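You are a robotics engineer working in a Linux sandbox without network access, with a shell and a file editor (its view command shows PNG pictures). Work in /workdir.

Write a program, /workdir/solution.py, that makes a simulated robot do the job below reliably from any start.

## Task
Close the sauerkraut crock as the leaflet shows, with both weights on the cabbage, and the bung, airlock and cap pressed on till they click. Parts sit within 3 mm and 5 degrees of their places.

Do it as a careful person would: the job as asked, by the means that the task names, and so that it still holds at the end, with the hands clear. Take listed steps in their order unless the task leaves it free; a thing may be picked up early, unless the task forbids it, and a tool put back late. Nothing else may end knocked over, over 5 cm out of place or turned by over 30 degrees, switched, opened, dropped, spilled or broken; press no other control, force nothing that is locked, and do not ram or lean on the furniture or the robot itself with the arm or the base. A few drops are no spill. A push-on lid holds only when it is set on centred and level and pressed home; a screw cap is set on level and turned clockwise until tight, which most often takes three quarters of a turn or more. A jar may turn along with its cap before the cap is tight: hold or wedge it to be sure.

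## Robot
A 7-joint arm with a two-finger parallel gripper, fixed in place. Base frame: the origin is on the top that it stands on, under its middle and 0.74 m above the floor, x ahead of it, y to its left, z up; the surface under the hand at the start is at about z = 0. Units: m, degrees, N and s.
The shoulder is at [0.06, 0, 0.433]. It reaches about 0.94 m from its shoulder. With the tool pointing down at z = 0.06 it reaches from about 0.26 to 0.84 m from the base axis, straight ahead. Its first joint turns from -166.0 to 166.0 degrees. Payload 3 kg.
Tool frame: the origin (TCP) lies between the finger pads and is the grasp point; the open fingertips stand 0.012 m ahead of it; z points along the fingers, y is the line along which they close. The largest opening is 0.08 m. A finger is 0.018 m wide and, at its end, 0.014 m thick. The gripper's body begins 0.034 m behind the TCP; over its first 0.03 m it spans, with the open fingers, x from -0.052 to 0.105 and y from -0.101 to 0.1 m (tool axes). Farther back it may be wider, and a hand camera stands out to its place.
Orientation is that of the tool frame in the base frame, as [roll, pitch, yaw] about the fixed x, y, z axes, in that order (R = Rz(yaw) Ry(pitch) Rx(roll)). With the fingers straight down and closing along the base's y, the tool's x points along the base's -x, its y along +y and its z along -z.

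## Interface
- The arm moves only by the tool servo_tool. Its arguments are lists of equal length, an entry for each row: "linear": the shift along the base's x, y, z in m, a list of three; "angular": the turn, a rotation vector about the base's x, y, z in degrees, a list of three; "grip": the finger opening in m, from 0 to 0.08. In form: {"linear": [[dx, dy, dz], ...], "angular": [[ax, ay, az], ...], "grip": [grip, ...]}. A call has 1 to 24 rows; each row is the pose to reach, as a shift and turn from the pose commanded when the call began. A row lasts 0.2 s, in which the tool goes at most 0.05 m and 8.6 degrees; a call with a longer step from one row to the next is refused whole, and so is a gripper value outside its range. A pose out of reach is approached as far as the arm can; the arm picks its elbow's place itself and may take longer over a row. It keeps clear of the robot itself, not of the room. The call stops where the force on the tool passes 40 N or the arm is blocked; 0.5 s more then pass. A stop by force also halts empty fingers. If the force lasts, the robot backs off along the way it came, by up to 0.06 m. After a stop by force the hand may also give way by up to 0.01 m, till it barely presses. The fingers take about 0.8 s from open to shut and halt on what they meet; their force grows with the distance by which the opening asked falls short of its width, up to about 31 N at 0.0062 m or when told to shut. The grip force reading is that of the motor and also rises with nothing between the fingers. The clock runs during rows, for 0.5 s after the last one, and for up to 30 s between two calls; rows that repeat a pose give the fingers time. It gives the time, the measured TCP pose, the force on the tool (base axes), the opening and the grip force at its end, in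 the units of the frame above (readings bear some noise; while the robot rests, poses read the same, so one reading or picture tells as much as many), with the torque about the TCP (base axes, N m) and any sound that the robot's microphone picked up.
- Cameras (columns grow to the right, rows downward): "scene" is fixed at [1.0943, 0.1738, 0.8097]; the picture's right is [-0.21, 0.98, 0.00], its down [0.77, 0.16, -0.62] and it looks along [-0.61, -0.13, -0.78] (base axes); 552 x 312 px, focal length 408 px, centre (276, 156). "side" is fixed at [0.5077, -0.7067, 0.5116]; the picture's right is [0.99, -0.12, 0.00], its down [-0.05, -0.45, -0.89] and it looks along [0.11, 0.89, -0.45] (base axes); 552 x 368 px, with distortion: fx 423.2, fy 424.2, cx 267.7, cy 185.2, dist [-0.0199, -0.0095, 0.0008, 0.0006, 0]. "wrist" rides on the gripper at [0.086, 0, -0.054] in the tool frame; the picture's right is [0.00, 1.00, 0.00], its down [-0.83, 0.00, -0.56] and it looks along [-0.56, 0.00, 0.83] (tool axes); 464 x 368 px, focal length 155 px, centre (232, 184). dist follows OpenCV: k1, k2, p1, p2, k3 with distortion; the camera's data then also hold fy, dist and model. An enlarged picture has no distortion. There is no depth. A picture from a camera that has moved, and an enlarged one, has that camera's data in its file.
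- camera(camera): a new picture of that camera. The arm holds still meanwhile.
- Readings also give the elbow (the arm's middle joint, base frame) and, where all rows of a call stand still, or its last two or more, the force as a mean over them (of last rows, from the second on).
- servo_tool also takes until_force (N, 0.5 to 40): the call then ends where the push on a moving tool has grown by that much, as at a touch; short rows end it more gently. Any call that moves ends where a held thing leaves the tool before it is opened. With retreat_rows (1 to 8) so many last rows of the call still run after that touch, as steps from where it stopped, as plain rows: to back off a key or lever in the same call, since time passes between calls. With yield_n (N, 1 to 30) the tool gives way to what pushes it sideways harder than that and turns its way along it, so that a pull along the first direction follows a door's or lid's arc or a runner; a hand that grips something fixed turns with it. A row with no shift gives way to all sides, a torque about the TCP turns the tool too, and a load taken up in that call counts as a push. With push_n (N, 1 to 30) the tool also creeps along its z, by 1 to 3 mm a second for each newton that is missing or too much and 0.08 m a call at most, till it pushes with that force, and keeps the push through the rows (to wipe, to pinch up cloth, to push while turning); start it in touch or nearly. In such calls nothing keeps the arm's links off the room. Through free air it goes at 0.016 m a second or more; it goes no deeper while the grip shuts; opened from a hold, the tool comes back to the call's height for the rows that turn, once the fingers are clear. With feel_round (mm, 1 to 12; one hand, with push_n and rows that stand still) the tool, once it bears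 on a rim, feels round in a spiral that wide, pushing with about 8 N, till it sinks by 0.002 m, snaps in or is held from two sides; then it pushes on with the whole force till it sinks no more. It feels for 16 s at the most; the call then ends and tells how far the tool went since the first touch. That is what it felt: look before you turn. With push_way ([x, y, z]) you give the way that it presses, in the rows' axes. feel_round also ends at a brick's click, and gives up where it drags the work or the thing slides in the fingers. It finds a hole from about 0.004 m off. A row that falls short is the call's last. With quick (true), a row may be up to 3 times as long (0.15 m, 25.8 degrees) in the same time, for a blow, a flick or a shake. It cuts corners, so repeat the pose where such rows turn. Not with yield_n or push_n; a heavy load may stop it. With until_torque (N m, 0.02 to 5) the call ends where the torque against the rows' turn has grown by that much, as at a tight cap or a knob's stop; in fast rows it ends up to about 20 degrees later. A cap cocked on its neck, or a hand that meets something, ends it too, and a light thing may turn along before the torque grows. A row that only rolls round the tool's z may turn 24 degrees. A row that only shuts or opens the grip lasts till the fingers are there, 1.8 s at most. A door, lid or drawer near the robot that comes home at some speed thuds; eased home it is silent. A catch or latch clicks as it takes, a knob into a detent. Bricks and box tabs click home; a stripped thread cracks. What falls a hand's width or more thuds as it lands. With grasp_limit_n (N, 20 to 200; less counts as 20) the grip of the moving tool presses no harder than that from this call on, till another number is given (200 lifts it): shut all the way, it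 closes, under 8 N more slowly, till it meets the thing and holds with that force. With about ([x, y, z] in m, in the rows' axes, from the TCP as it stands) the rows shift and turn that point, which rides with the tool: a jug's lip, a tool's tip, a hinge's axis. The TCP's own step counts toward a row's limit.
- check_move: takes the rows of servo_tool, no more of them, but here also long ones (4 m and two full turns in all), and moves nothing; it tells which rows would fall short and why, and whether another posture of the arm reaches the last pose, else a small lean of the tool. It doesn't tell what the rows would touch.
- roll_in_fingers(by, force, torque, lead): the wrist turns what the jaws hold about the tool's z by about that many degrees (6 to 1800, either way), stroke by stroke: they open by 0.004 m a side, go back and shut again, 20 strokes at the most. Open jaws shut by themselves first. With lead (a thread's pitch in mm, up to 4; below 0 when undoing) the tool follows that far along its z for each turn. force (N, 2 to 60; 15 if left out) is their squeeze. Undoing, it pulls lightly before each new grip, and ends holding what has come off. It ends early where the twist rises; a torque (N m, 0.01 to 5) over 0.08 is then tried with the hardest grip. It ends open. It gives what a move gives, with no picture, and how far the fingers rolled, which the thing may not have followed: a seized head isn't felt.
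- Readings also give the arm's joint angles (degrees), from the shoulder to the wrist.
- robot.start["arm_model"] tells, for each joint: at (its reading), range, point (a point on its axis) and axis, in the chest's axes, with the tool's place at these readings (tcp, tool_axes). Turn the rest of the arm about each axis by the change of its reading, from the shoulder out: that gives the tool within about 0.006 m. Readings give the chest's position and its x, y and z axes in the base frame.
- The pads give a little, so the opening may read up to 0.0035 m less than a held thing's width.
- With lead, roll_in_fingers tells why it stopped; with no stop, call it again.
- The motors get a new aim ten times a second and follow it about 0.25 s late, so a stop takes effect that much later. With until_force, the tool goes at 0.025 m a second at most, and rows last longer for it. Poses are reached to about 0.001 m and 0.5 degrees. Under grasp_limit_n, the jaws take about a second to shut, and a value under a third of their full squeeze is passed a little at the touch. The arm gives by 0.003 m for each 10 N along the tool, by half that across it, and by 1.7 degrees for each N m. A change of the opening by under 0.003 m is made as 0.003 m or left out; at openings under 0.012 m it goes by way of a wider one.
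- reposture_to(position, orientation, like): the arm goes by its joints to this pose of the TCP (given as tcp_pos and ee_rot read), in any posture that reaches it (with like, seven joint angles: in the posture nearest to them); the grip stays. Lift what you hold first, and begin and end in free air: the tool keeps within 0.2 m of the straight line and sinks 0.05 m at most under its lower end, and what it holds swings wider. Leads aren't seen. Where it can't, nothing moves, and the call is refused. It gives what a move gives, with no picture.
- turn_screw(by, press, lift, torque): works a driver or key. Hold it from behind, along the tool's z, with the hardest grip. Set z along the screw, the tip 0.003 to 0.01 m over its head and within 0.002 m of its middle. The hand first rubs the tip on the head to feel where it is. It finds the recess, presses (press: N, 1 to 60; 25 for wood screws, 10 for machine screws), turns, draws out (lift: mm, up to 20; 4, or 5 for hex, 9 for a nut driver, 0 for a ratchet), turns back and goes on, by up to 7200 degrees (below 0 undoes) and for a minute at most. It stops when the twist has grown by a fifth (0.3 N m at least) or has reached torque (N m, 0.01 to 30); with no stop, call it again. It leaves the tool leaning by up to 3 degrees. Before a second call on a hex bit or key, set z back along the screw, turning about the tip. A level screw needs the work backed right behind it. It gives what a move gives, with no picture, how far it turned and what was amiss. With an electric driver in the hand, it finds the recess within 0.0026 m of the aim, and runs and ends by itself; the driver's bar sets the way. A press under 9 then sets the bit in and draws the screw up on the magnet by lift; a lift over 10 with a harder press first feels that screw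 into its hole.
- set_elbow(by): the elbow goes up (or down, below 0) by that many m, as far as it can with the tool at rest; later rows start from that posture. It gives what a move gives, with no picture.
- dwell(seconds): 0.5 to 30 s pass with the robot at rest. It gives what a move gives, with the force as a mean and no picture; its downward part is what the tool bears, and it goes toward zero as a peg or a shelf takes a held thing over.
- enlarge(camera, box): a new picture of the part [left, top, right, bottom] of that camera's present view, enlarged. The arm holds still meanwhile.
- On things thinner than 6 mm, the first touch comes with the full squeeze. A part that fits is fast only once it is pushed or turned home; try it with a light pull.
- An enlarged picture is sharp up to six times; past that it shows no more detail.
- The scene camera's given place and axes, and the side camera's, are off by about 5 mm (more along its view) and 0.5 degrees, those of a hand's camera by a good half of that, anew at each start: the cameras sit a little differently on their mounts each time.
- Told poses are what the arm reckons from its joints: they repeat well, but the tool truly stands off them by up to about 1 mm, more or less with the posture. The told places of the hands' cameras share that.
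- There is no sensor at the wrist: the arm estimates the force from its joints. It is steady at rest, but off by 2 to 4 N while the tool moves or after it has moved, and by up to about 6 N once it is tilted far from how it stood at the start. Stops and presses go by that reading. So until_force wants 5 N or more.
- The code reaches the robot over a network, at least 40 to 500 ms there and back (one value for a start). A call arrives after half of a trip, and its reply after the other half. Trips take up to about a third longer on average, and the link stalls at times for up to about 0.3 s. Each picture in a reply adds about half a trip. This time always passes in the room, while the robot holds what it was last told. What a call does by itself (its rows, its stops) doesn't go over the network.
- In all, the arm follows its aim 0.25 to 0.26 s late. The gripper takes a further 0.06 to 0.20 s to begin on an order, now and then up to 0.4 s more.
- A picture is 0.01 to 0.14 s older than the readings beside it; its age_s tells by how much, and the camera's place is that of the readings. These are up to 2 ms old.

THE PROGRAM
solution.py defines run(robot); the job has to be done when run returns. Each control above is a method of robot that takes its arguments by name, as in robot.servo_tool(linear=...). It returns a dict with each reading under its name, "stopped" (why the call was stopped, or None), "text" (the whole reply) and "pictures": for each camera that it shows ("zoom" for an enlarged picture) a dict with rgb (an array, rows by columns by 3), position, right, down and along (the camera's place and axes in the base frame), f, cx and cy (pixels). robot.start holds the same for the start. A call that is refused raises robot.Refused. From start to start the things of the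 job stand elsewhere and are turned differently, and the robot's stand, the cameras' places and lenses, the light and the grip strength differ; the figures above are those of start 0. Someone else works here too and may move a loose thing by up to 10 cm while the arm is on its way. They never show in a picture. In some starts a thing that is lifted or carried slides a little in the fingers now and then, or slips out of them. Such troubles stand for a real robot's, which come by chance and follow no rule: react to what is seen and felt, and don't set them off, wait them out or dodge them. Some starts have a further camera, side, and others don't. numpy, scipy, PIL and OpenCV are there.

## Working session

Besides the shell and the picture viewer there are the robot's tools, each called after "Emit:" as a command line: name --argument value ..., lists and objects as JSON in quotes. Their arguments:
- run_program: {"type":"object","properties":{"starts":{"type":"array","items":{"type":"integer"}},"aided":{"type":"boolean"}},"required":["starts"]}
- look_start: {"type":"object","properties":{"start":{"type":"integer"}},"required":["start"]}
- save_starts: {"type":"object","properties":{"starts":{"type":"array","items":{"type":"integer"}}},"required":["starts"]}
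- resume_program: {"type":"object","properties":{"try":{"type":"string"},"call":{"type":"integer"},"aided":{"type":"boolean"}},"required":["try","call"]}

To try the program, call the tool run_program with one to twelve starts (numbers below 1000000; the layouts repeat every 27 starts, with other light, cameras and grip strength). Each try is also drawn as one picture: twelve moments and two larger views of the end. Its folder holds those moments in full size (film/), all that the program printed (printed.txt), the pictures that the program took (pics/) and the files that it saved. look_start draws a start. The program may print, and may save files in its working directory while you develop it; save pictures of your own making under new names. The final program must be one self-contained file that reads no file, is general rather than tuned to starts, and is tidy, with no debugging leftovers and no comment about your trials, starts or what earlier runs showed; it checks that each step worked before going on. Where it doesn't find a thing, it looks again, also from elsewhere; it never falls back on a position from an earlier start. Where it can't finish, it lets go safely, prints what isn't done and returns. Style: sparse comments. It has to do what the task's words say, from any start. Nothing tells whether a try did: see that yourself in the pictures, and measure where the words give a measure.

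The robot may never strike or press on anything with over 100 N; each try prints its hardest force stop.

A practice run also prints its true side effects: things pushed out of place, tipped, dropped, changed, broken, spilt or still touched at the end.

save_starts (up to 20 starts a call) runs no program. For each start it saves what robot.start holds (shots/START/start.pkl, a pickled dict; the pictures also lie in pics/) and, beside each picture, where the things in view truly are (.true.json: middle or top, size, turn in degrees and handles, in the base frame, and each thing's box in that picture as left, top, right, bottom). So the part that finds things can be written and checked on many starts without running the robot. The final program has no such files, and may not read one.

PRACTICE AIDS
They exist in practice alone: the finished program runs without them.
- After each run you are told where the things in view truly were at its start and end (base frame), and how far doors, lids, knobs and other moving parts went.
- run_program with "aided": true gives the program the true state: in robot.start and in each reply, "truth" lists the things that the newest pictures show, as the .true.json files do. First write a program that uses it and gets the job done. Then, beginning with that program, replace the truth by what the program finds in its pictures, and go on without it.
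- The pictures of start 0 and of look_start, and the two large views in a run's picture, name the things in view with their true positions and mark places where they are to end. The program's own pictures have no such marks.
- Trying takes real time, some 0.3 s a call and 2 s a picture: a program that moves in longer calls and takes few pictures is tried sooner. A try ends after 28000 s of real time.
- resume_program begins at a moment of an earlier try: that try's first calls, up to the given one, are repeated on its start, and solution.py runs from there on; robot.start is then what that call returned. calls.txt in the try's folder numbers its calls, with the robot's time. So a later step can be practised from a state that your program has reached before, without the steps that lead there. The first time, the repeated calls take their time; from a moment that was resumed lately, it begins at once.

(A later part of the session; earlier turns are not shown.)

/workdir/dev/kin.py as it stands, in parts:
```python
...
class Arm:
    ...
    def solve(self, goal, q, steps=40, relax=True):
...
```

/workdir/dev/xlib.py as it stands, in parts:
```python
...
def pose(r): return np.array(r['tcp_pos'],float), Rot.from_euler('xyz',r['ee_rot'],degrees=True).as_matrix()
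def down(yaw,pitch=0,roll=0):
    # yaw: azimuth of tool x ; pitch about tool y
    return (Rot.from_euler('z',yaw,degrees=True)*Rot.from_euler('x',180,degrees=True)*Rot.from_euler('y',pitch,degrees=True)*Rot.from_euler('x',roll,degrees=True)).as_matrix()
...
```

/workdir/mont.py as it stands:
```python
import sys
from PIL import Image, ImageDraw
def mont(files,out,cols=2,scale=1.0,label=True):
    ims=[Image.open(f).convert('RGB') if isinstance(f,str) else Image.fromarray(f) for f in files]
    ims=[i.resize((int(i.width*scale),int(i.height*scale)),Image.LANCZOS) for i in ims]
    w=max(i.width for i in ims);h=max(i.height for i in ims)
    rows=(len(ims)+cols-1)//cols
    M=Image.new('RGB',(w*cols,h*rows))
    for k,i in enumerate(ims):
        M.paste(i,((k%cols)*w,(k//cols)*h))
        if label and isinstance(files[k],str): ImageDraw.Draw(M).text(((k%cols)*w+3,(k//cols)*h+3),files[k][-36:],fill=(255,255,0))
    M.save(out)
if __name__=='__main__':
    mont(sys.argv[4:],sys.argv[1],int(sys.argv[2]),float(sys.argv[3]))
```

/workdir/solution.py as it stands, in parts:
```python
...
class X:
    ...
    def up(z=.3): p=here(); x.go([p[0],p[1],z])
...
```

View /tmp/a.png

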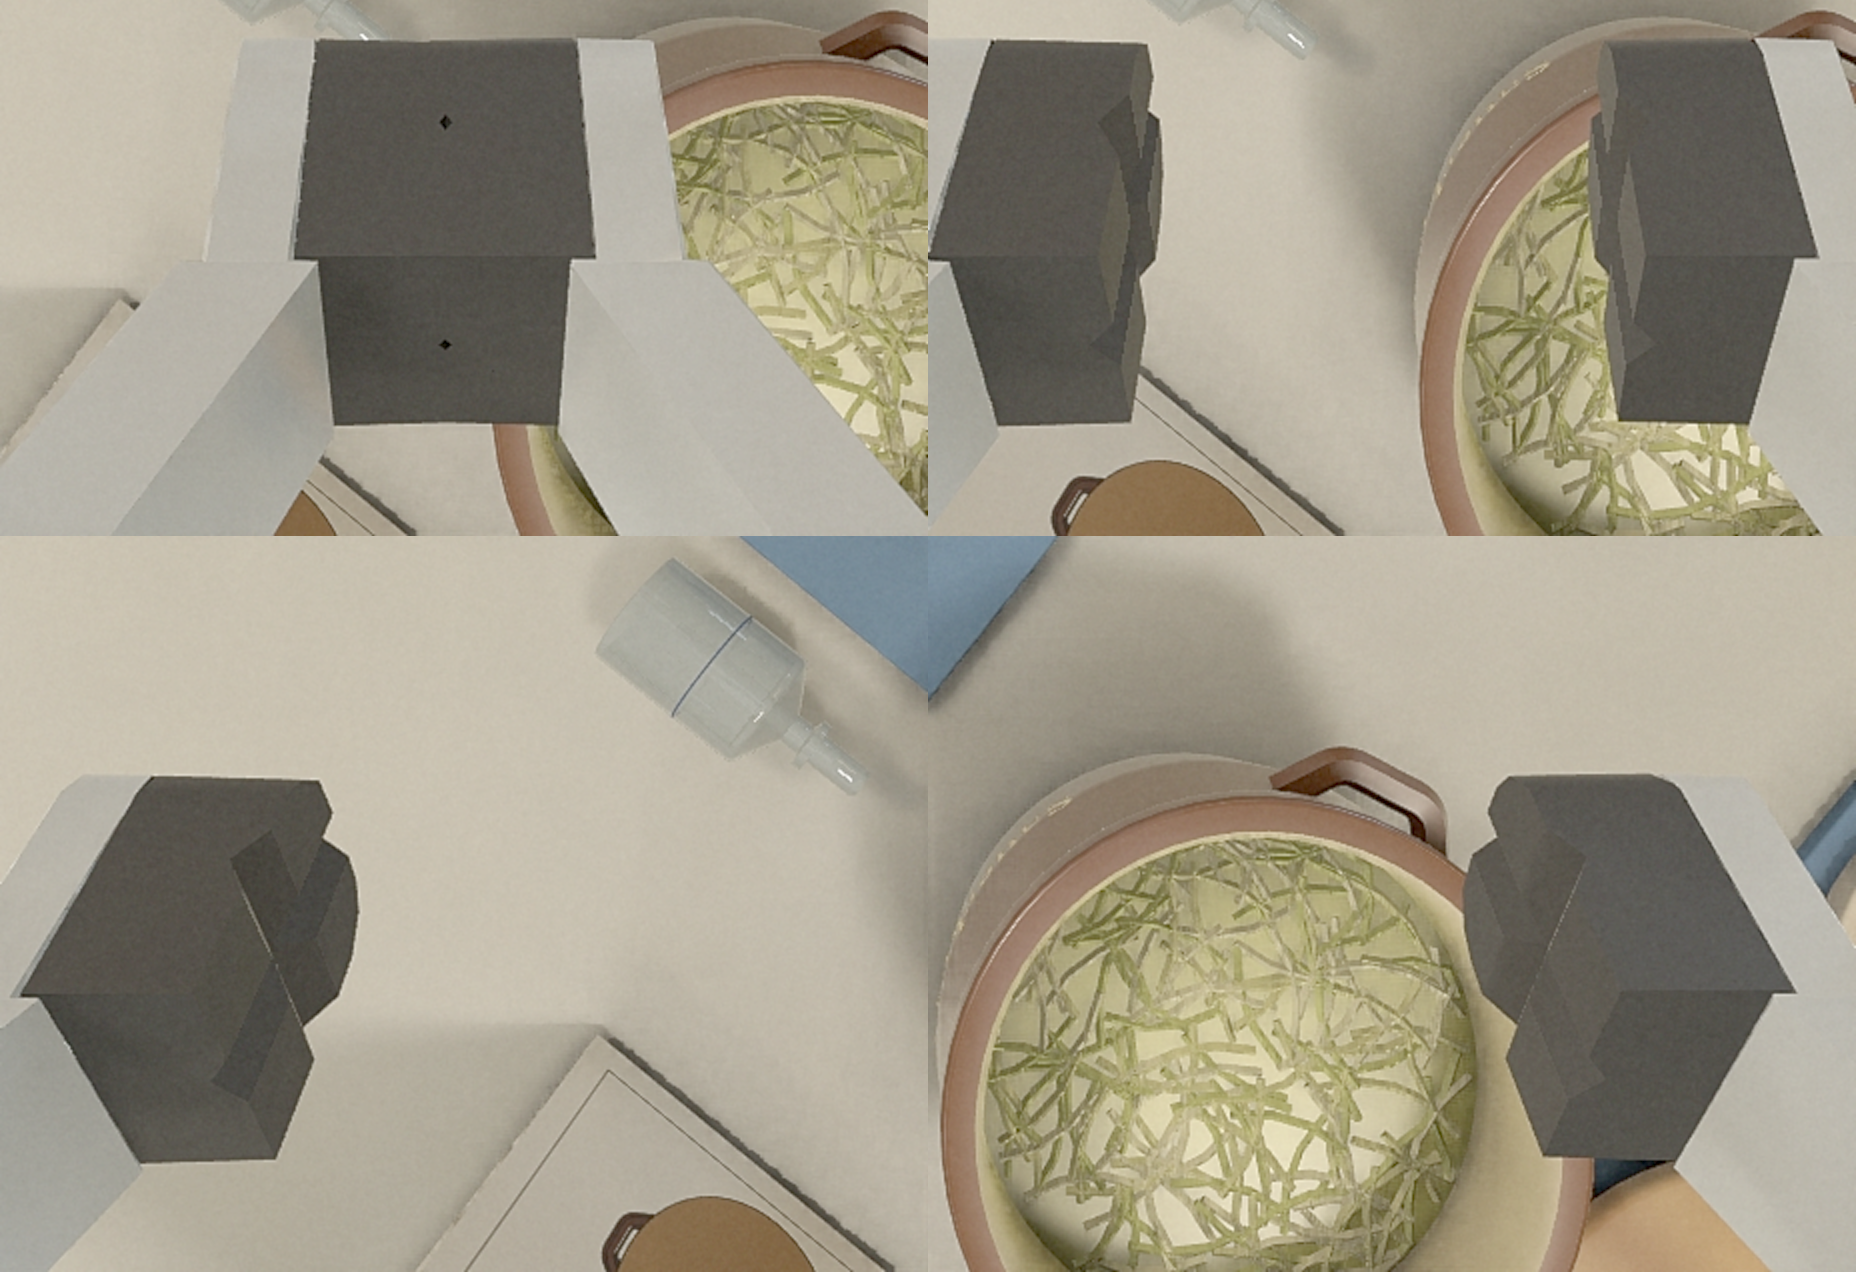

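```bash
mkdir -p /workdir/src; cd /workdir; cat > src/a_shapes.py <<'EOF'
"""Closes the sauerkraut crock: weights, cover, bung, airlock, bell and dust cap, in the leaflet's order.

Parts are found by fitting their known outlines to pictures of the wrist camera. Each is measured before
the grasp, in the hand and after it is set; the next step is always chosen from what was last seen.
"""
import itertools

import cv2
import numpy as np
from scipy.spatial import ConvexHull
from scipy.spatial.transform import Rotation as Rot

MM = 1e-3
X, Y, Z = np.eye(3)


def unit(v):
    v = np.asarray(v, float)
    return v / (np.linalg.norm(v, axis=-1, keepdims=True) + 1e-12)


def frame(place=(0, 0, 0), R=np.eye(3)):
    place, R = np.asarray(place, float), np.asarray(R, float)
    T = np.zeros(np.broadcast_shapes(place.shape[:-1], R.shape[:-2]) + (4, 4))
    T[..., :3, :3], T[..., :3, 3], T[..., 3, 3] = R, place, 1
    return T


def turn(axis, degrees):
    return frame(R=Rot.from_rotvec(np.radians(degrees)[..., None] * axis).as_matrix())


def inv(T):
    return np.linalg.inv(T)


def apply(T, points):
    return points @ np.swapaxes(T[..., :3, :3], -1, -2) + T[..., None, :3, 3]


def angle(a, b):
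    return np.degrees(np.arccos(np.clip((unit(a) * unit(b)).sum(-1), -1, 1)))


def azimuth(v):
    return np.degrees(np.arctan2(v[..., 1], v[..., 0]))


def heading(degrees):
    return turn(Z, degrees)[..., :3, 0]


def twisted(T, twist, centre):
    """T shifted by twist[:3] and turned by twist[3:] about centre."""
    R = Rot.from_rotvec(twist[..., 3:]).as_matrix()
    return frame(centre + twist[..., :3] - R @ centre, R) @ T


def levelled(T, up=Z):
    """T turned the short way about its origin till its z points along up."""
    return frame(T[:3, 3], Rot.align_vectors([up], [T[:3, 2]])[0].as_matrix() @ T[:3, :3])


def polyline(corners, step=2.5 * MM):
    """Points along a polyline, with their directions."""
    points, ways = [], []
    for a, b in zip(corners[:-1], corners[1:]):
        n = max(1, round(np.linalg.norm(b - a) / step))
        points.append(a + (np.arange(n)[:, None] + .5) / n * (b - a))
        ways.append(np.tile(unit(b - a), (n, 1)))
    return np.vstack(points), np.vstack(ways)


def circle(radius, height, count):
    out = heading(np.arange(count) * 360 / count)
    return out * radius + height * Z, np.cross(Z, out)


class Convex:
    """A convex solid given by its corners (mm)."""

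    def __init__(self, corners):
        self.corners = np.array(corners, float) * MM
        self.planes = np.unique(ConvexHull(self.corners).equations.round(7), axis=0)

    def distance(self, p):
        return (p @ self.planes[:, :3].T + self.planes[:, 3]).max(-1)

    def edges(self, eye):
        return []


def block(*spans):
    return Convex(list(itertools.product(*spans)))


class Sweep:
    """A profile (mm, anticlockwise: offset, height, crease weight) swept round z or along a convex plan."""
    CELL = .2 * MM

    def __init__(self, profile, plan=None):
        profile = np.array([tuple(p) + (0,) * (3 - len(p)) for p in profile], float)
        self.profile, self.crease = profile[:, :2] * MM, profile[:, 2]
        self.normals = unit(np.roll(self.profile, -1, 0) - self.profile) @ [[0, -1], [1, 0]]
        self.plan = None if plan is None else np.c_[plan, np.zeros(len(plan))] * MM
        if plan is None:
            self.corners = np.vstack([circle(r, z, 24)[0] for r, z in self.profile])
        else:
            self.sides = np.cross(unit(np.roll(self.plan, -1, 0) - self.plan), Z)
            self.corners = np.vstack([self.plan + z * Z for z in (self.profile[:, 1].min(), self.profile[:, 1].max())])
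        section = self.profile - (self.profile[:, :1] == 0) * (plan is None) * np.array([.03, 0])
        self.origin = section.min(0) - .03
        inside = np.zeros(np.ceil((section.max(0) + .03 - self.origin) / self.CELL).astype(int)[::-1], np.uint8)
        cv2.fillPoly(inside, [np.round((section - self.origin) / self.CELL * 16).astype(np.int32)], 1, shift=4)
        self.table = self.CELL * (cv2.distanceTransform(1 - inside, cv2.DIST_L2, 5)
                                  - cv2.distanceTransform(inside, cv2.DIST_L2, 5) + inside)

    def distance(self, p):
        if self.plan is None:
            r = np.hypot(p[..., 0], p[..., 1])
        else:
            r = (p @ self.sides.T - (self.plan * self.sides).sum(1)).max(-1)
        cell = np.round((np.stack([r, p[..., 2]], -1) - self.origin) / self.CELL)
        near = np.clip(cell, 0, np.array(self.table.shape[::-1]) - 1).astype(int)
        d, beyond = self.table[near[..., 1], near[..., 0]], self.CELL * np.linalg.norm(cell - near, axis=-1)
        return np.where(beyond > 0, np.hypot(d, beyond), d)

    def edges(self, eye):
        """Outline and crease points seen from eye, as (points, directions, weights)."""
        found = []
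        for j, (r, z) in enumerate(self.profile):
            before, after = self.normals[j - 1], self.normals[j]
            if self.plan is None and r > 0:
                p, way = circle(r, z, int(np.clip(2500 * r, 24, 96)))
            elif self.plan is not None and r > -.01:
                p, way = polyline(np.vstack([self.plan, self.plan[0]]), 4 * MM)
                p = p + r * np.cross(way, Z) + z * Z
            else:
                continue
            ray = unit(eye - p)
            a, b = ((ray * (n[0] * np.cross(way, Z) + n[1] * Z)).sum(1) > 0 for n in (before, after))
            convex = before[0] * after[1] > before[1] * after[0]
            found.append((p, way, np.where((a != b) & convex, 1, self.crease[j] * (a & b))))
            r2, z2 = self.profile[(j + 1) % len(self.profile)]
            if self.plan is None and after[0] > .3 and np.hypot(r2 - r, z2 - z) > 3 * MM:
                cosine = (r - after[1] * (eye[2] - z) / after[0]) / max(np.hypot(*eye[:2]), 1e-6)
                for side in (-1, 1) if abs(cosine) < 1 else ():
                    out = heading(azimuth(eye) + side * np.degrees(np.arccos(cosine)))
                    p, way = polyline([out * r + z * Z, out * r2 + z2 * Z], 2 * MM)
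                    found.append((p, way, np.ones(len(p))))
        return found


class Shape:
    """Solids, with marks (points, directions, weight) drawn on them; a weight below 0 is a thin dark line."""

    def __init__(self, solids, marks=(), clear=False):
        self.solids, self.marks, self.clear = solids, marks, clear
        self.corners = np.vstack([s.corners for s in solids])
        self.low, self.high = self.corners.min(0), self.corners.max(0)
        self.centre = (self.low + self.high) / 2

    def distance(self, p, cutoff=.03):
        d = np.full(p.shape[:-1], cutoff)
        near = ((p > self.low - cutoff) & (p < self.high + cutoff)).all(-1)
        if near.any():
            q = p[near]
            d[near] = np.minimum(np.min([s.distance(q) for s in self.solids], 0), cutoff)
        return d

    def edges(self, eye):
        found = [e for s in self.solids for e in s.edges(eye)]
        found += [(p, way, np.full(len(p), weight)) for p, way, weight in self.marks]
        p, way, weight = (np.concatenate(a) for a in zip(*found))
        return p[weight != 0], way[weight != 0], weight[weight != 0]


def board(a, b):
    return Shape([Sweep([(-90, 0), (0, 0), (0, 7.2), (-.8, 8), (-90, 8)], [(a, -b), (a, b), (-a, b), (-a, -b)])])


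def crock():
    body = Sweep([(0, 0), (76, 0), (76, 113), (75.4, 114.4), (74, 115), (68, 115, 1), (65, 72), (0, 72)])
    ear = np.array([(76, -24, 92), (88.5, -12, 92), (88.5, 12, 92), (76, 24, 92)]) * MM
    return Shape([body, block((75, 89), (-22, 22), (86, 96)), block((-89, -75), (-22, 22), (86, 96))],
                 [polyline(ear * (side, side, 1)) + (1,) for side in (1, -1)])


HALF_MOON = [(62 * np.cos(a) - 28, 62 * np.sin(a)) for a in np.linspace(-1.5385, 1.5385, 21)]
SHAPES = {
    "crock": crock(),
    "weight": Shape([
        Sweep([(-40, 0), (-1, 0), (0, 1), (0, 10.8), (-.35, 11.65, .4), (-1.2, 12), (-40, 12)], HALF_MOON),
        Sweep([(0, 11), (10, 11), (10, 29.5), (9.55, 30.55, .4), (8.5, 31), (0, 31)])]),
    "cover": Shape([Sweep([(10.5, 0), (63, 0), (64.5, 2), (64.5, 7), (75, 7), (76, 8), (76, 15), (75.4, 16.4),
                           (74, 17), (22, 17), (22, 31.5), (21.55, 32.55, .3), (20.5, 33), (16.4, 33, .8),
                           (14.5, 30.5), (14.5, 15), (10.5, 15)])]),
    "bung": Shape([Sweep([(4.8, 0, 1), (12.5, 0), (13.6, 1.2), (15.5, 28, 1), (6.5, 28, .7), (4.8, 26)])]),
    "airlock": Shape([Sweep([(3, 0), (4, .5), (4, 18), (8, 18), (8, 20), (4.3, 20), (4.3, 26.5), (19, 36),
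                             (19, 88, 1), (17, 88, .6), (17, 37), (3, 28)])],
                     [circle(19 * MM, 58 * MM, 48) + (-1,)], clear=True),
    "bell": Shape([Sweep([(9.5, 0, 1), (11, 0), (11, 39.5), (10.3, 41.3, .3), (8.5, 42), (0, 42), (0, 40),
                          (9.5, 40)])]),
    "cap": Shape([Sweep([(20, 0, .7), (23, 0), (23, 10), (22.7, 10.7, .6), (22, 11), (0, 11), (0, 9), (20, 9)])]),
    "socket": Shape([Sweep([(0, 0), (13, 0), (13, 19), (12, 20, .3), (6.5, 20), (5, 18.5, .7), (5, 2), (0, 2)])]),
    "large board": board(85, 150),
    "small board": board(70, 80),
    "leaflet": Shape([Convex([(x, y, z) for x in (-210, 210) for y, z in ((-98, 0), (52, 266), (60, 264), (98, 0))])]),
    "stand": Shape([block((-210, 145), (-145, 205), (0, 101))]),
}

PALM = [Convex([(x * s, y * t, z) for s in (-1, 1) for t in (-1, 1)
                for x, y, z in ((18, 96, -34), (22, 103, -44), (32, 104, -100), (32, 104, -135))]),
        block((-53, -25), (-17, 17), (-87, -46)),
        Convex([(x, y, z) for y in (-13, 13) for x, z in ((97, -45), (111, -67), (90, -84), (74, -61))]),
        Convex([(x, y, z) for y in (-7, 7) for x, z in ((30, -98), (30, -85), (88, -63), (90, -76))])]


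def fingers(opening):
    """The two fingers at that opening, in the tool frame."""
    solids = []
    for side in (-1, 1):
        for levels in (((9, 0, 14, 9.5), (6.5, 0, 14, 12), (9, 0, 14, -7)),
                       ((9, 7.5, 15, -7), (10.5, 17, 26, -22), (10.5, 17, 26, -35))):
            solids.append(Convex([(s * x, side * (opening / 2 / MM + y), z) for x, inner, outer, z in levels
                                  for s in (-1, 1) for y in (inner, outer)]))
    return solids


class Thing:
    def __init__(self, kind, pose=np.eye(4), shape=None):
        self.kind, self.pose, self.shape = kind, pose, shape or SHAPES[kind]

    def at(self, pose):
        return Thing(self.kind, pose, self.shape)

    def distance(self, p, cutoff=.03):
        return self.shape.distance((p - self.pose[:3, 3]) @ self.pose[:3, :3], cutoff)

    @property
    def centre(self):
        return apply(self.pose, self.shape.centre)[0]

    @property
    def axis(self):
        return self.pose[:3, 2]


def clearance(things, p, cutoff=.03):
    d = np.full(p.shape[:-1], cutoff)
    for thing in things:
        d = np.minimum(d, thing.distance(p, cutoff))
    return d
EOF
cat > src/b_vision.py <<'EOF'


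MOUNT = frame((.0862, 0, -.0544)) @ turn(Y, -34.23) @ turn(Z, 90)
WRIST_SIZE, WRIST_FOCAL = np.array([464, 368]), 155


def sample(image, uv):
    flat = np.asarray(uv, np.float32).reshape(-1, 2)
    padded = np.resize(flat, (-(-len(flat) // 1024), 1024, 2))
    values = cv2.remap(image, padded, None, cv2.INTER_LINEAR, borderMode=cv2.BORDER_REPLICATE)
    return values.reshape(-1, *image.shape[2:])[:len(flat)].reshape(uv.shape[:-1] + image.shape[2:])


class View:
    """A picture with its camera; hand is the gripper as it stood, which hides part of the picture."""

    def __init__(self, rgb, camera, focal, middle, hand=None):
        self.rgb, self.camera, self.focal, self.middle, self.hand = rgb, camera, focal, np.array(middle), hand
        self.size = np.array(rgb.shape[1::-1])
        self.lab = cv2.GaussianBlur(cv2.cvtColor(rgb.astype(np.float32) / 255, cv2.COLOR_RGB2Lab), (0, 0), .8)
        self.gx, self.gy = (cv2.Scharr(self.lab, -1, *d) / 32 for d in ((1, 0), (0, 1)))
        power = (self.gx ** 2 + self.gy ** 2).sum(2)
        self.faint = .5 + 2.5 * np.sqrt(np.percentile(power[power > 0], 25))
        self.maps = {}

    @property
    def eye(self):
        return self.camera[:3, 3]

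    def project(self, p):
        v = (p - self.eye) @ self.camera[:3, :3]
        return self.focal * v[..., :2] / np.maximum(v[..., 2:], 1e-3) + self.middle

    def on_level(self, uv, height):
        ray = np.c_[(uv - self.middle) / self.focal, np.ones(len(uv))] @ self.camera[:3, :3].T
        return self.eye + ray * (height - self.eye[2]) / np.minimum(ray[:, 2:], -1e-3)

    def contains(self, uv, border=2):
        return ((uv > border) & (uv < self.size - 1 - border)).all(-1)

    def rays(self, p):
        return p[:, None] + (self.eye - p)[:, None] * np.geomspace(.008, .97, 44)[:, None]

    def sees(self, p, others=()):
        seen = self.contains(self.project(p))
        if seen.any():
            gap = clearance([t for t in (*others, self.hand) if t], self.rays(p[seen]), 2 * MM)
            seen[seen] = gap[:, 8:].min(1) > .8 * MM
        return seen

    def outline(self, thing, others=()):
        """The thing's edges that this picture shows: points, directions and weights."""
        p, way, weight = thing.shape.edges(apply(inv(thing.pose), self.eye)[0])
        p, way = apply(thing.pose, p), way @ thing.pose[:3, :3].T
        seen = self.sees(p, others)
        covered = thing.distance(self.rays(p), MM).min(1) < -.35 * MM
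        if thing.shape.clear:
            weight = np.where(covered & (weight > 0), .3, 1) * weight
        else:
            seen &= ~covered
        return p[seen], way[seen], weight[seen]

    def across(self, p, way):
        uv = self.project(p)
        return uv, unit(self.project(p + 1e-4 * way) - uv) @ [[0, -1], [1, 0]]

    def directions(self, blur):
        """Edge direction at each pixel as a doubled angle, about equally strong for all clear edges."""
        if blur not in self.maps:
            xx, yy, xy = ((a * b).sum(2) for a, b in ((self.gx, self.gx), (self.gy, self.gy), (self.gx, self.gy)))
            size = np.sqrt(xx + yy) + 1e-6
            crest = (size / cv2.dilate(size, np.ones((5, 5), np.uint8))) ** 4
            field = np.dstack([xx - yy, 2 * xy]) * (crest / (size ** 2 + self.faint ** 2))[..., None]
            self.maps[blur] = cv2.GaussianBlur(field.astype(np.float32), (0, 0), blur) * np.hypot(blur, .8) * 1.1
        return self.maps[blur]

    def agreement(self, p, way, blur):
        uv, n = self.across(p, way)
        doubled = np.stack([n[..., 0] ** 2 - n[..., 1] ** 2, 2 * n[..., 0] * n[..., 1]], -1)
        return np.clip((sample(self.directions(blur), uv) * doubled).sum(-1), -.2, 1) * self.contains(uv)

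    def match(self, p, way, weight, reach):
        """For each point the offset (px) to the best edge across it, that edge's clarity, and the normal."""
        uv, n = self.across(p, way)
        t = np.arange(-2 * reach - 1, 2 * reach + 1.01, .5)
        line = uv[:, None] + t[:, None] * n[:, None]
        gx, gy = sample(self.gx, line), sample(self.gy, line)
        nx, ny = n[:, 0, None, None], n[:, 1, None, None]
        size = np.linalg.norm(gx * nx + gy * ny, axis=2) - .7 * np.linalg.norm(gx * ny - gy * nx, axis=2)
        thin = weight < 0
        if thin.any():
            half = 1.2 + .4 * MM * self.focal / np.linalg.norm(p[0] - self.eye)
            left, mid, right = (sample(self.lab, line[thin] + s * half * n[thin, None])[..., 0] for s in (-1, 0, 1))
            size[thin] = .5 * (left + right - 2 * mid) - .3 * np.abs(left - right)
        a, b, c = size[:, :-2], size[:, 1:-1], size[:, 2:]
        clarity = np.where((b >= a) & (b > c) & (b > 0), b ** 2 / (b ** 2 + self.faint ** 2), 0)
        best = np.arange(len(p)), np.argmax(clarity * b.clip(0) ** .3 * np.exp(-.5 * (t[1:-1] / reach) ** 2), 1)
        shift = .25 * (c - a)[best] / np.maximum((2 * b - a - c)[best], 1e-6)
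        return t[1:-1][best[1]] + shift.clip(-.25, .25), clarity[best], n

    def slopes(self, p, n, centre):
        """How far each point moves across its edge (px) for a twist about centre."""
        v = (p - self.eye) @ self.camera[:3, :3]
        g = np.c_[n, -(n * v[:, :2]).sum(1) / v[:, 2]] * self.focal / v[:, 2:] @ self.camera[:3, :3].T
        return np.c_[g, np.cross(p - centre, g)]

    def overhead(self, point, span, cell):
        """The picture as a camera in the same place would show it when looking straight down."""
        focal, count = (self.eye[2] - point[2]) / cell, int(span / cell)
        middle = count / 2 - (point - self.eye)[:2] * (1, -1) / cell
        flat = np.stack(np.meshgrid(np.arange(count), np.arange(count)), -1)
        rays = np.dstack([(flat - middle) / focal * (1, -1), -np.ones((count, count))])
        uv = self.project(self.eye + rays)
        shrink = max(.3, .45 * self.focal / focal)
        rgb = sample(cv2.GaussianBlur(self.rgb, (0, 0), shrink), uv)
        view = View(rgb, frame(self.eye) @ turn(X, 180), focal, middle, self.hand)
        view.valid = self.contains(uv)
        view.gx[~view.valid] = view.gy[~view.valid] = 0
        view.faint = max(view.faint, .8 * self.faint)
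        return view


def doubt(shift, turning, axes=np.eye(4)):
    """Spread of a pose (mm and degrees along and about the given axes) as a matrix on twists."""
    return np.kron(np.eye(2), axes[:3, :3]) * np.r_[np.ones(3) * shift * MM, np.radians(np.ones(3) * turning)]


def scatter(thing, views, spread, others):
    """Moves the thing within the spread to where its outline agrees best with the pictures."""
    rng = np.random.default_rng(0)
    scale = 1.
    for blur in (7, 4, 4, 2, 2):
        draws = rng.normal(size=(400, 6)) * scale
        draws[0] = 0
        moves = twisted(np.eye(4), draws @ spread.T, thing.centre)
        merit = -.002 * (draws ** 2).sum(1)
        for view in views:
            p, way, weight = (a[::2] for a in view.outline(thing, others))
            if len(p):
                fits = view.agreement(apply(moves, p), way @ moves[:, :3, :3].transpose(0, 2, 1), blur)
                merit = merit + fits @ np.abs(weight) / np.abs(weight).sum()
        thing = thing.at(moves[np.argmax(merit)] @ thing.pose)
        scale *= .55
    return thing


def fit(thing, views, spread, others=(), wide=False):
    """Lays the thing's outline on the pictures' edges; spread says how far its pose may be off."""
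    prior, firmness = thing, np.linalg.inv(spread @ spread.T)
    if wide:
        thing = scatter(thing, views, spread, others)
    for reach in (4, 3, 2, 1.5, 1):
        centre, rows = thing.centre, []
        for view in views:
            p, way, weight = view.outline(thing, others)
            if len(p):
                offset, clarity, n = view.match(p, way, weight, reach)
                rows.append(np.c_[view.slopes(p, n, centre), offset, clarity * np.abs(weight)])
        if not rows:
            break
        J, offset, trust = np.split(np.vstack(rows), (6, 7), 1)
        drift = np.r_[centre - prior.centre, Rot.from_matrix((thing.pose @ inv(prior.pose))[:3, :3]).as_rotvec()]
        twist = np.zeros((6, 1))
        for _ in range(4):
            w = .15 * trust / (1 + ((offset - J @ twist) / (.5 * reach)) ** 2) ** 2
            twist = np.linalg.solve(J.T @ (w * J) + firmness, J.T @ (w * offset) - firmness @ drift[:, None])
        thing = thing.at(twisted(thing.pose, twist[:, 0], centre))
    thing.support = [support(thing, view, others) for view in views]
    thing.merit = np.mean(thing.support)
    return thing


def support(thing, view, others=()):
    """The share of the thing's outline that lies on edges of the picture."""
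    p, way, weight = view.outline(thing, others)
    if len(p) < 8:
        return 0.
    offset, clarity, _ = view.match(p, way, weight, 1)
    return (clarity * np.exp(-.5 * (offset / 1.2) ** 2)) @ np.abs(weight) / (np.abs(weight).sum() + 3)
EOF
cat > dev/dv.py <<'EOF'
import sys,glob,pickle,time,os
sys.path.insert(0,'/workdir')
exec(''.join(open(f).read() for f in sorted(glob.glob('/workdir/src/[a-z]_*.py'))))
from mont import mont
np.set_printoptions(precision=2,suppress=True,linewidth=170)
def load(d): return pickle.load(open((d if '/' in d else '/workdir/runs/'+d)+'/log.pkl','rb'))
def mkview(l,corr=np.eye(4),off=-.5):
    p=l['pic']; cam=frame(p['position'],Rot.from_matrix(np.array([p['right'],p['down'],p['along']]).T).as_matrix())
    hand=None
    if l['cam']=='wrist':
        hand=Thing('hand',cam@inv(MOUNT),Shape(PALM[:1]+fingers(l['last']['gripper_width']))); cam=cam@corr
    return View(p['rgb'],cam,p['f'],(p['cx']+off,p['cy']+off),hand)
def draw(view,things,others=(),s=2,crop=None):
    im=cv2.resize(view.rgb,None,fx=s,fy=s,interpolation=cv2.INTER_CUBIC); U=[]
    for t in things:
        p,way,w=view.outline(t,[o for o in others if o is not t])
        if not len(p): continue
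        off,cl,n=view.match(p,way,w,1); uv=view.project(p); U.append(uv)
        for u,o,c,ww in zip(uv,off,cl,w):
            cv2.circle(im,tuple(np.round(((u+.5)*s-.5)*8).astype(int)),9 if abs(ww)>.5 else 5,(0,255,0) if c>.4 and abs(o)<1.2 else (255,0,255),-1,cv2.LINE_AA,3)
    if crop and U:
        U=np.vstack(U)*s; c=(U.min(0)+U.max(0))/2; h=np.ptp(U,axis=0).max()/2*1.15+6
        im=cv2.warpAffine(im,np.array([[1,0,h-c[0]],[0,1,h-c[1]]])*crop/(2*h),(crop,crop),flags=cv2.INTER_AREA)
    return im
def desc(t): return '%s c%s az%.1f tilt%.1f yaw%.1f m%s'%(t.kind,np.round(t.centre*1000,1),azimuth(t.axis),angle(t.axis,Z),azimuth(t.pose[:3,0]),np.round(getattr(t,'support',[0]),2))
def placed(kind,centre,R=np.eye(4)):
    return Thing(kind,frame(centre)@R@frame(-SHAPES[kind].centre))
EOF
cat > dev/fing.py <<'EOF'
from dv import *
from scipy.optimize import least_squares
# finger model: lines, fitted over many starts together with each start's camera error
def lines(par,h):
    xs,zt,zb,xf,yo,ys=par[:6]; out=[]
    for s in (-1,1):
        y=lambda v:s*(h+v)
        out+=[[(xs-.6,y(1),zt),(xs-.6,y(8),zt)],[(xf,y(1),zb),(xf,y(7),zb)],[(xs,y(yo),zb+1),(xs,y(yo),zt-3)],[(xs-2,y(ys),zb),(xf+2,y(ys),zb)]]
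    return np.array(out)*MM
def pts(par,h):
    L=lines(par,h); f=np.linspace(0,1,8)[:,None,None]
    return (L[:,0]+f*(L[:,1]-L[:,0])).reshape(-1,3),np.tile(unit(L[:,1]-L[:,0]),(8,1))
runs=sorted(glob.glob('/workdir/runs/00[45]_*')); data=[]
par=np.array([8.8,10.5,-7,-8.8,9.3,8.2]); cams=np.zeros((len(runs),6))
for d in runs:
    L=load(d); data.append([(mkview(l),l['last']['gripper_width']*500) for l in L if l['tag'] in('fing0','fing30','fingL','fingR')])
def moved(c,v,p): return apply(v.hand.pose@twisted(np.eye(4),c*np.r_[[MM]*3,[np.pi/180]*3],MOUNT[:3,3]),p)
for k,D in enumerate(data):
    best=None
    for c in itertools.product(np.arange(-5,5.1,1),np.arange(-5,5.1,1),(-3,0,3)):
        c=np.r_[np.array([.52,0,.85])*c[0]+Y*c[1]+np.array([.85,0,-.52])*c[2],0,0,0]; m=0
        for v,h in D[:2]:
            p,w=pts(par,h); m+=v.agreement(moved(c,v,p),w@v.hand.pose[:3,:3].T,4).sum()
        if best is None or m>best[0]: best=(m,c)
    cams[k]=best[1]
for reach in (6,4,2,1.5):
    obs=[]
    for k,D in enumerate(data):
        for v,h in D:
            p,w=pts(par,h); P=moved(cams[k],v,p); uv=v.project(P); o,cl,n=v.match(P,w@v.hand.pose[:3,:3].T,np.ones(len(p)),reach)
            obs.append((k,v,h,uv+o[:,None]*n,n,cl*v.contains(uv)))
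    def res(x):
        r=[((v.project(moved(x[6+6*k:12+6*k],v,pts(x,h)[0]))-u)*n).sum(1)*cl*.5 for k,v,h,u,n,cl in obs]
        return np.concatenate(r+[(x[6:].reshape(-1,6)/[2,2,2,.25,.25,.25]).ravel()*.5,[(x[0]+x[3])*20]])
    s=least_squares(res,np.r_[par,cams.ravel()],loss='soft_l1',f_scale=.5,max_nfev=6); par=s.x[:6]; cams=s.x[6:].reshape(-1,6); print(par,np.median(np.abs(s.fun)))
for d,c in zip(runs,cams): print(d[-12:],c)
print(cams.mean(0),cams.std(0))
r=s.fun[:len(obs)*64].reshape(-1,4,8,8)*2; print(r.mean((0,2)))
EOF
cd dev && time python3 fing.py
```

```text
[ 8.76  9.89 -6.95 -8.21  9.42  8.15] 0.3059576891348747
[10.58  7.83 -8.27 -5.83  8.95  7.49] 0.17910225829181378
[ 9.93  7.41 -8.52 -6.77  8.92  7.51] 0.09410998613642917
[ 9.94  7.4  -8.54 -6.76  8.9   7.49] 0.07319574871844105
/004_start12 [ 4.18  1.76 -3.43  0.24 -0.04  0.02]
s/004_start4 [ 0.82 -3.95  2.04  0.07  0.02 -0.2 ]
s/005_start1 [ 0.6  -0.91  4.2  -0.15  0.09  0.12]
/005_start10 [-0.96  1.07  2.7  -0.06  1.01 -0.22]
/005_start11 [ 0.12 -0.3   3.34  0.21  0.44  0.06]
/005_start13 [ 2.82  1.55  1.62 -0.17  0.15 -0.05]
/005_start15 [ 4.82 -2.36 -2.26 -0.33 -0.1  -0.12]
/005_start17 [-3.99  0.34  1.46  0.01  0.79 -0.11]
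/005_start19 [ 4.61 -0.98  1.   -0.13  0.05 -0.12]
/005_start27 [-3.11  0.55  3.    0.09  0.64  0.43]
s/005_start3 [-0.04 -3.07 -1.51  0.14 -0.1  -0.32]
s/005_start6 [ 5.   -1.57 -0.19  0.14 -0.06 -0.02]
s/005_start7 [-2.31  0.16 -0.66 -0.46  0.5  -0.93]
s/005_start9 [-1.19 -0.83  4.85  0.29  0.38  0.59]
[ 0.81 -0.61  1.15 -0.01  0.27 -0.06] [2.93 1.64 2.38 0.21 0.35 0.34]
[[-0.17  0.02  0.46 -0.29 -0.32 -0.03 -0.14  0.11]
 [-0.36  0.22 -0.47  0.57 -0.15 -0.08  0.34 -0.02]
 [-0.21  0.26  0.04  0.14  0.    0.    0.    0.  ]
 [ 0.    0.    0.    0.   -0.17  0.16  0.12  0.11]]
real	0m11.854s
user	0m12.231s
sys	0m0.737s
```

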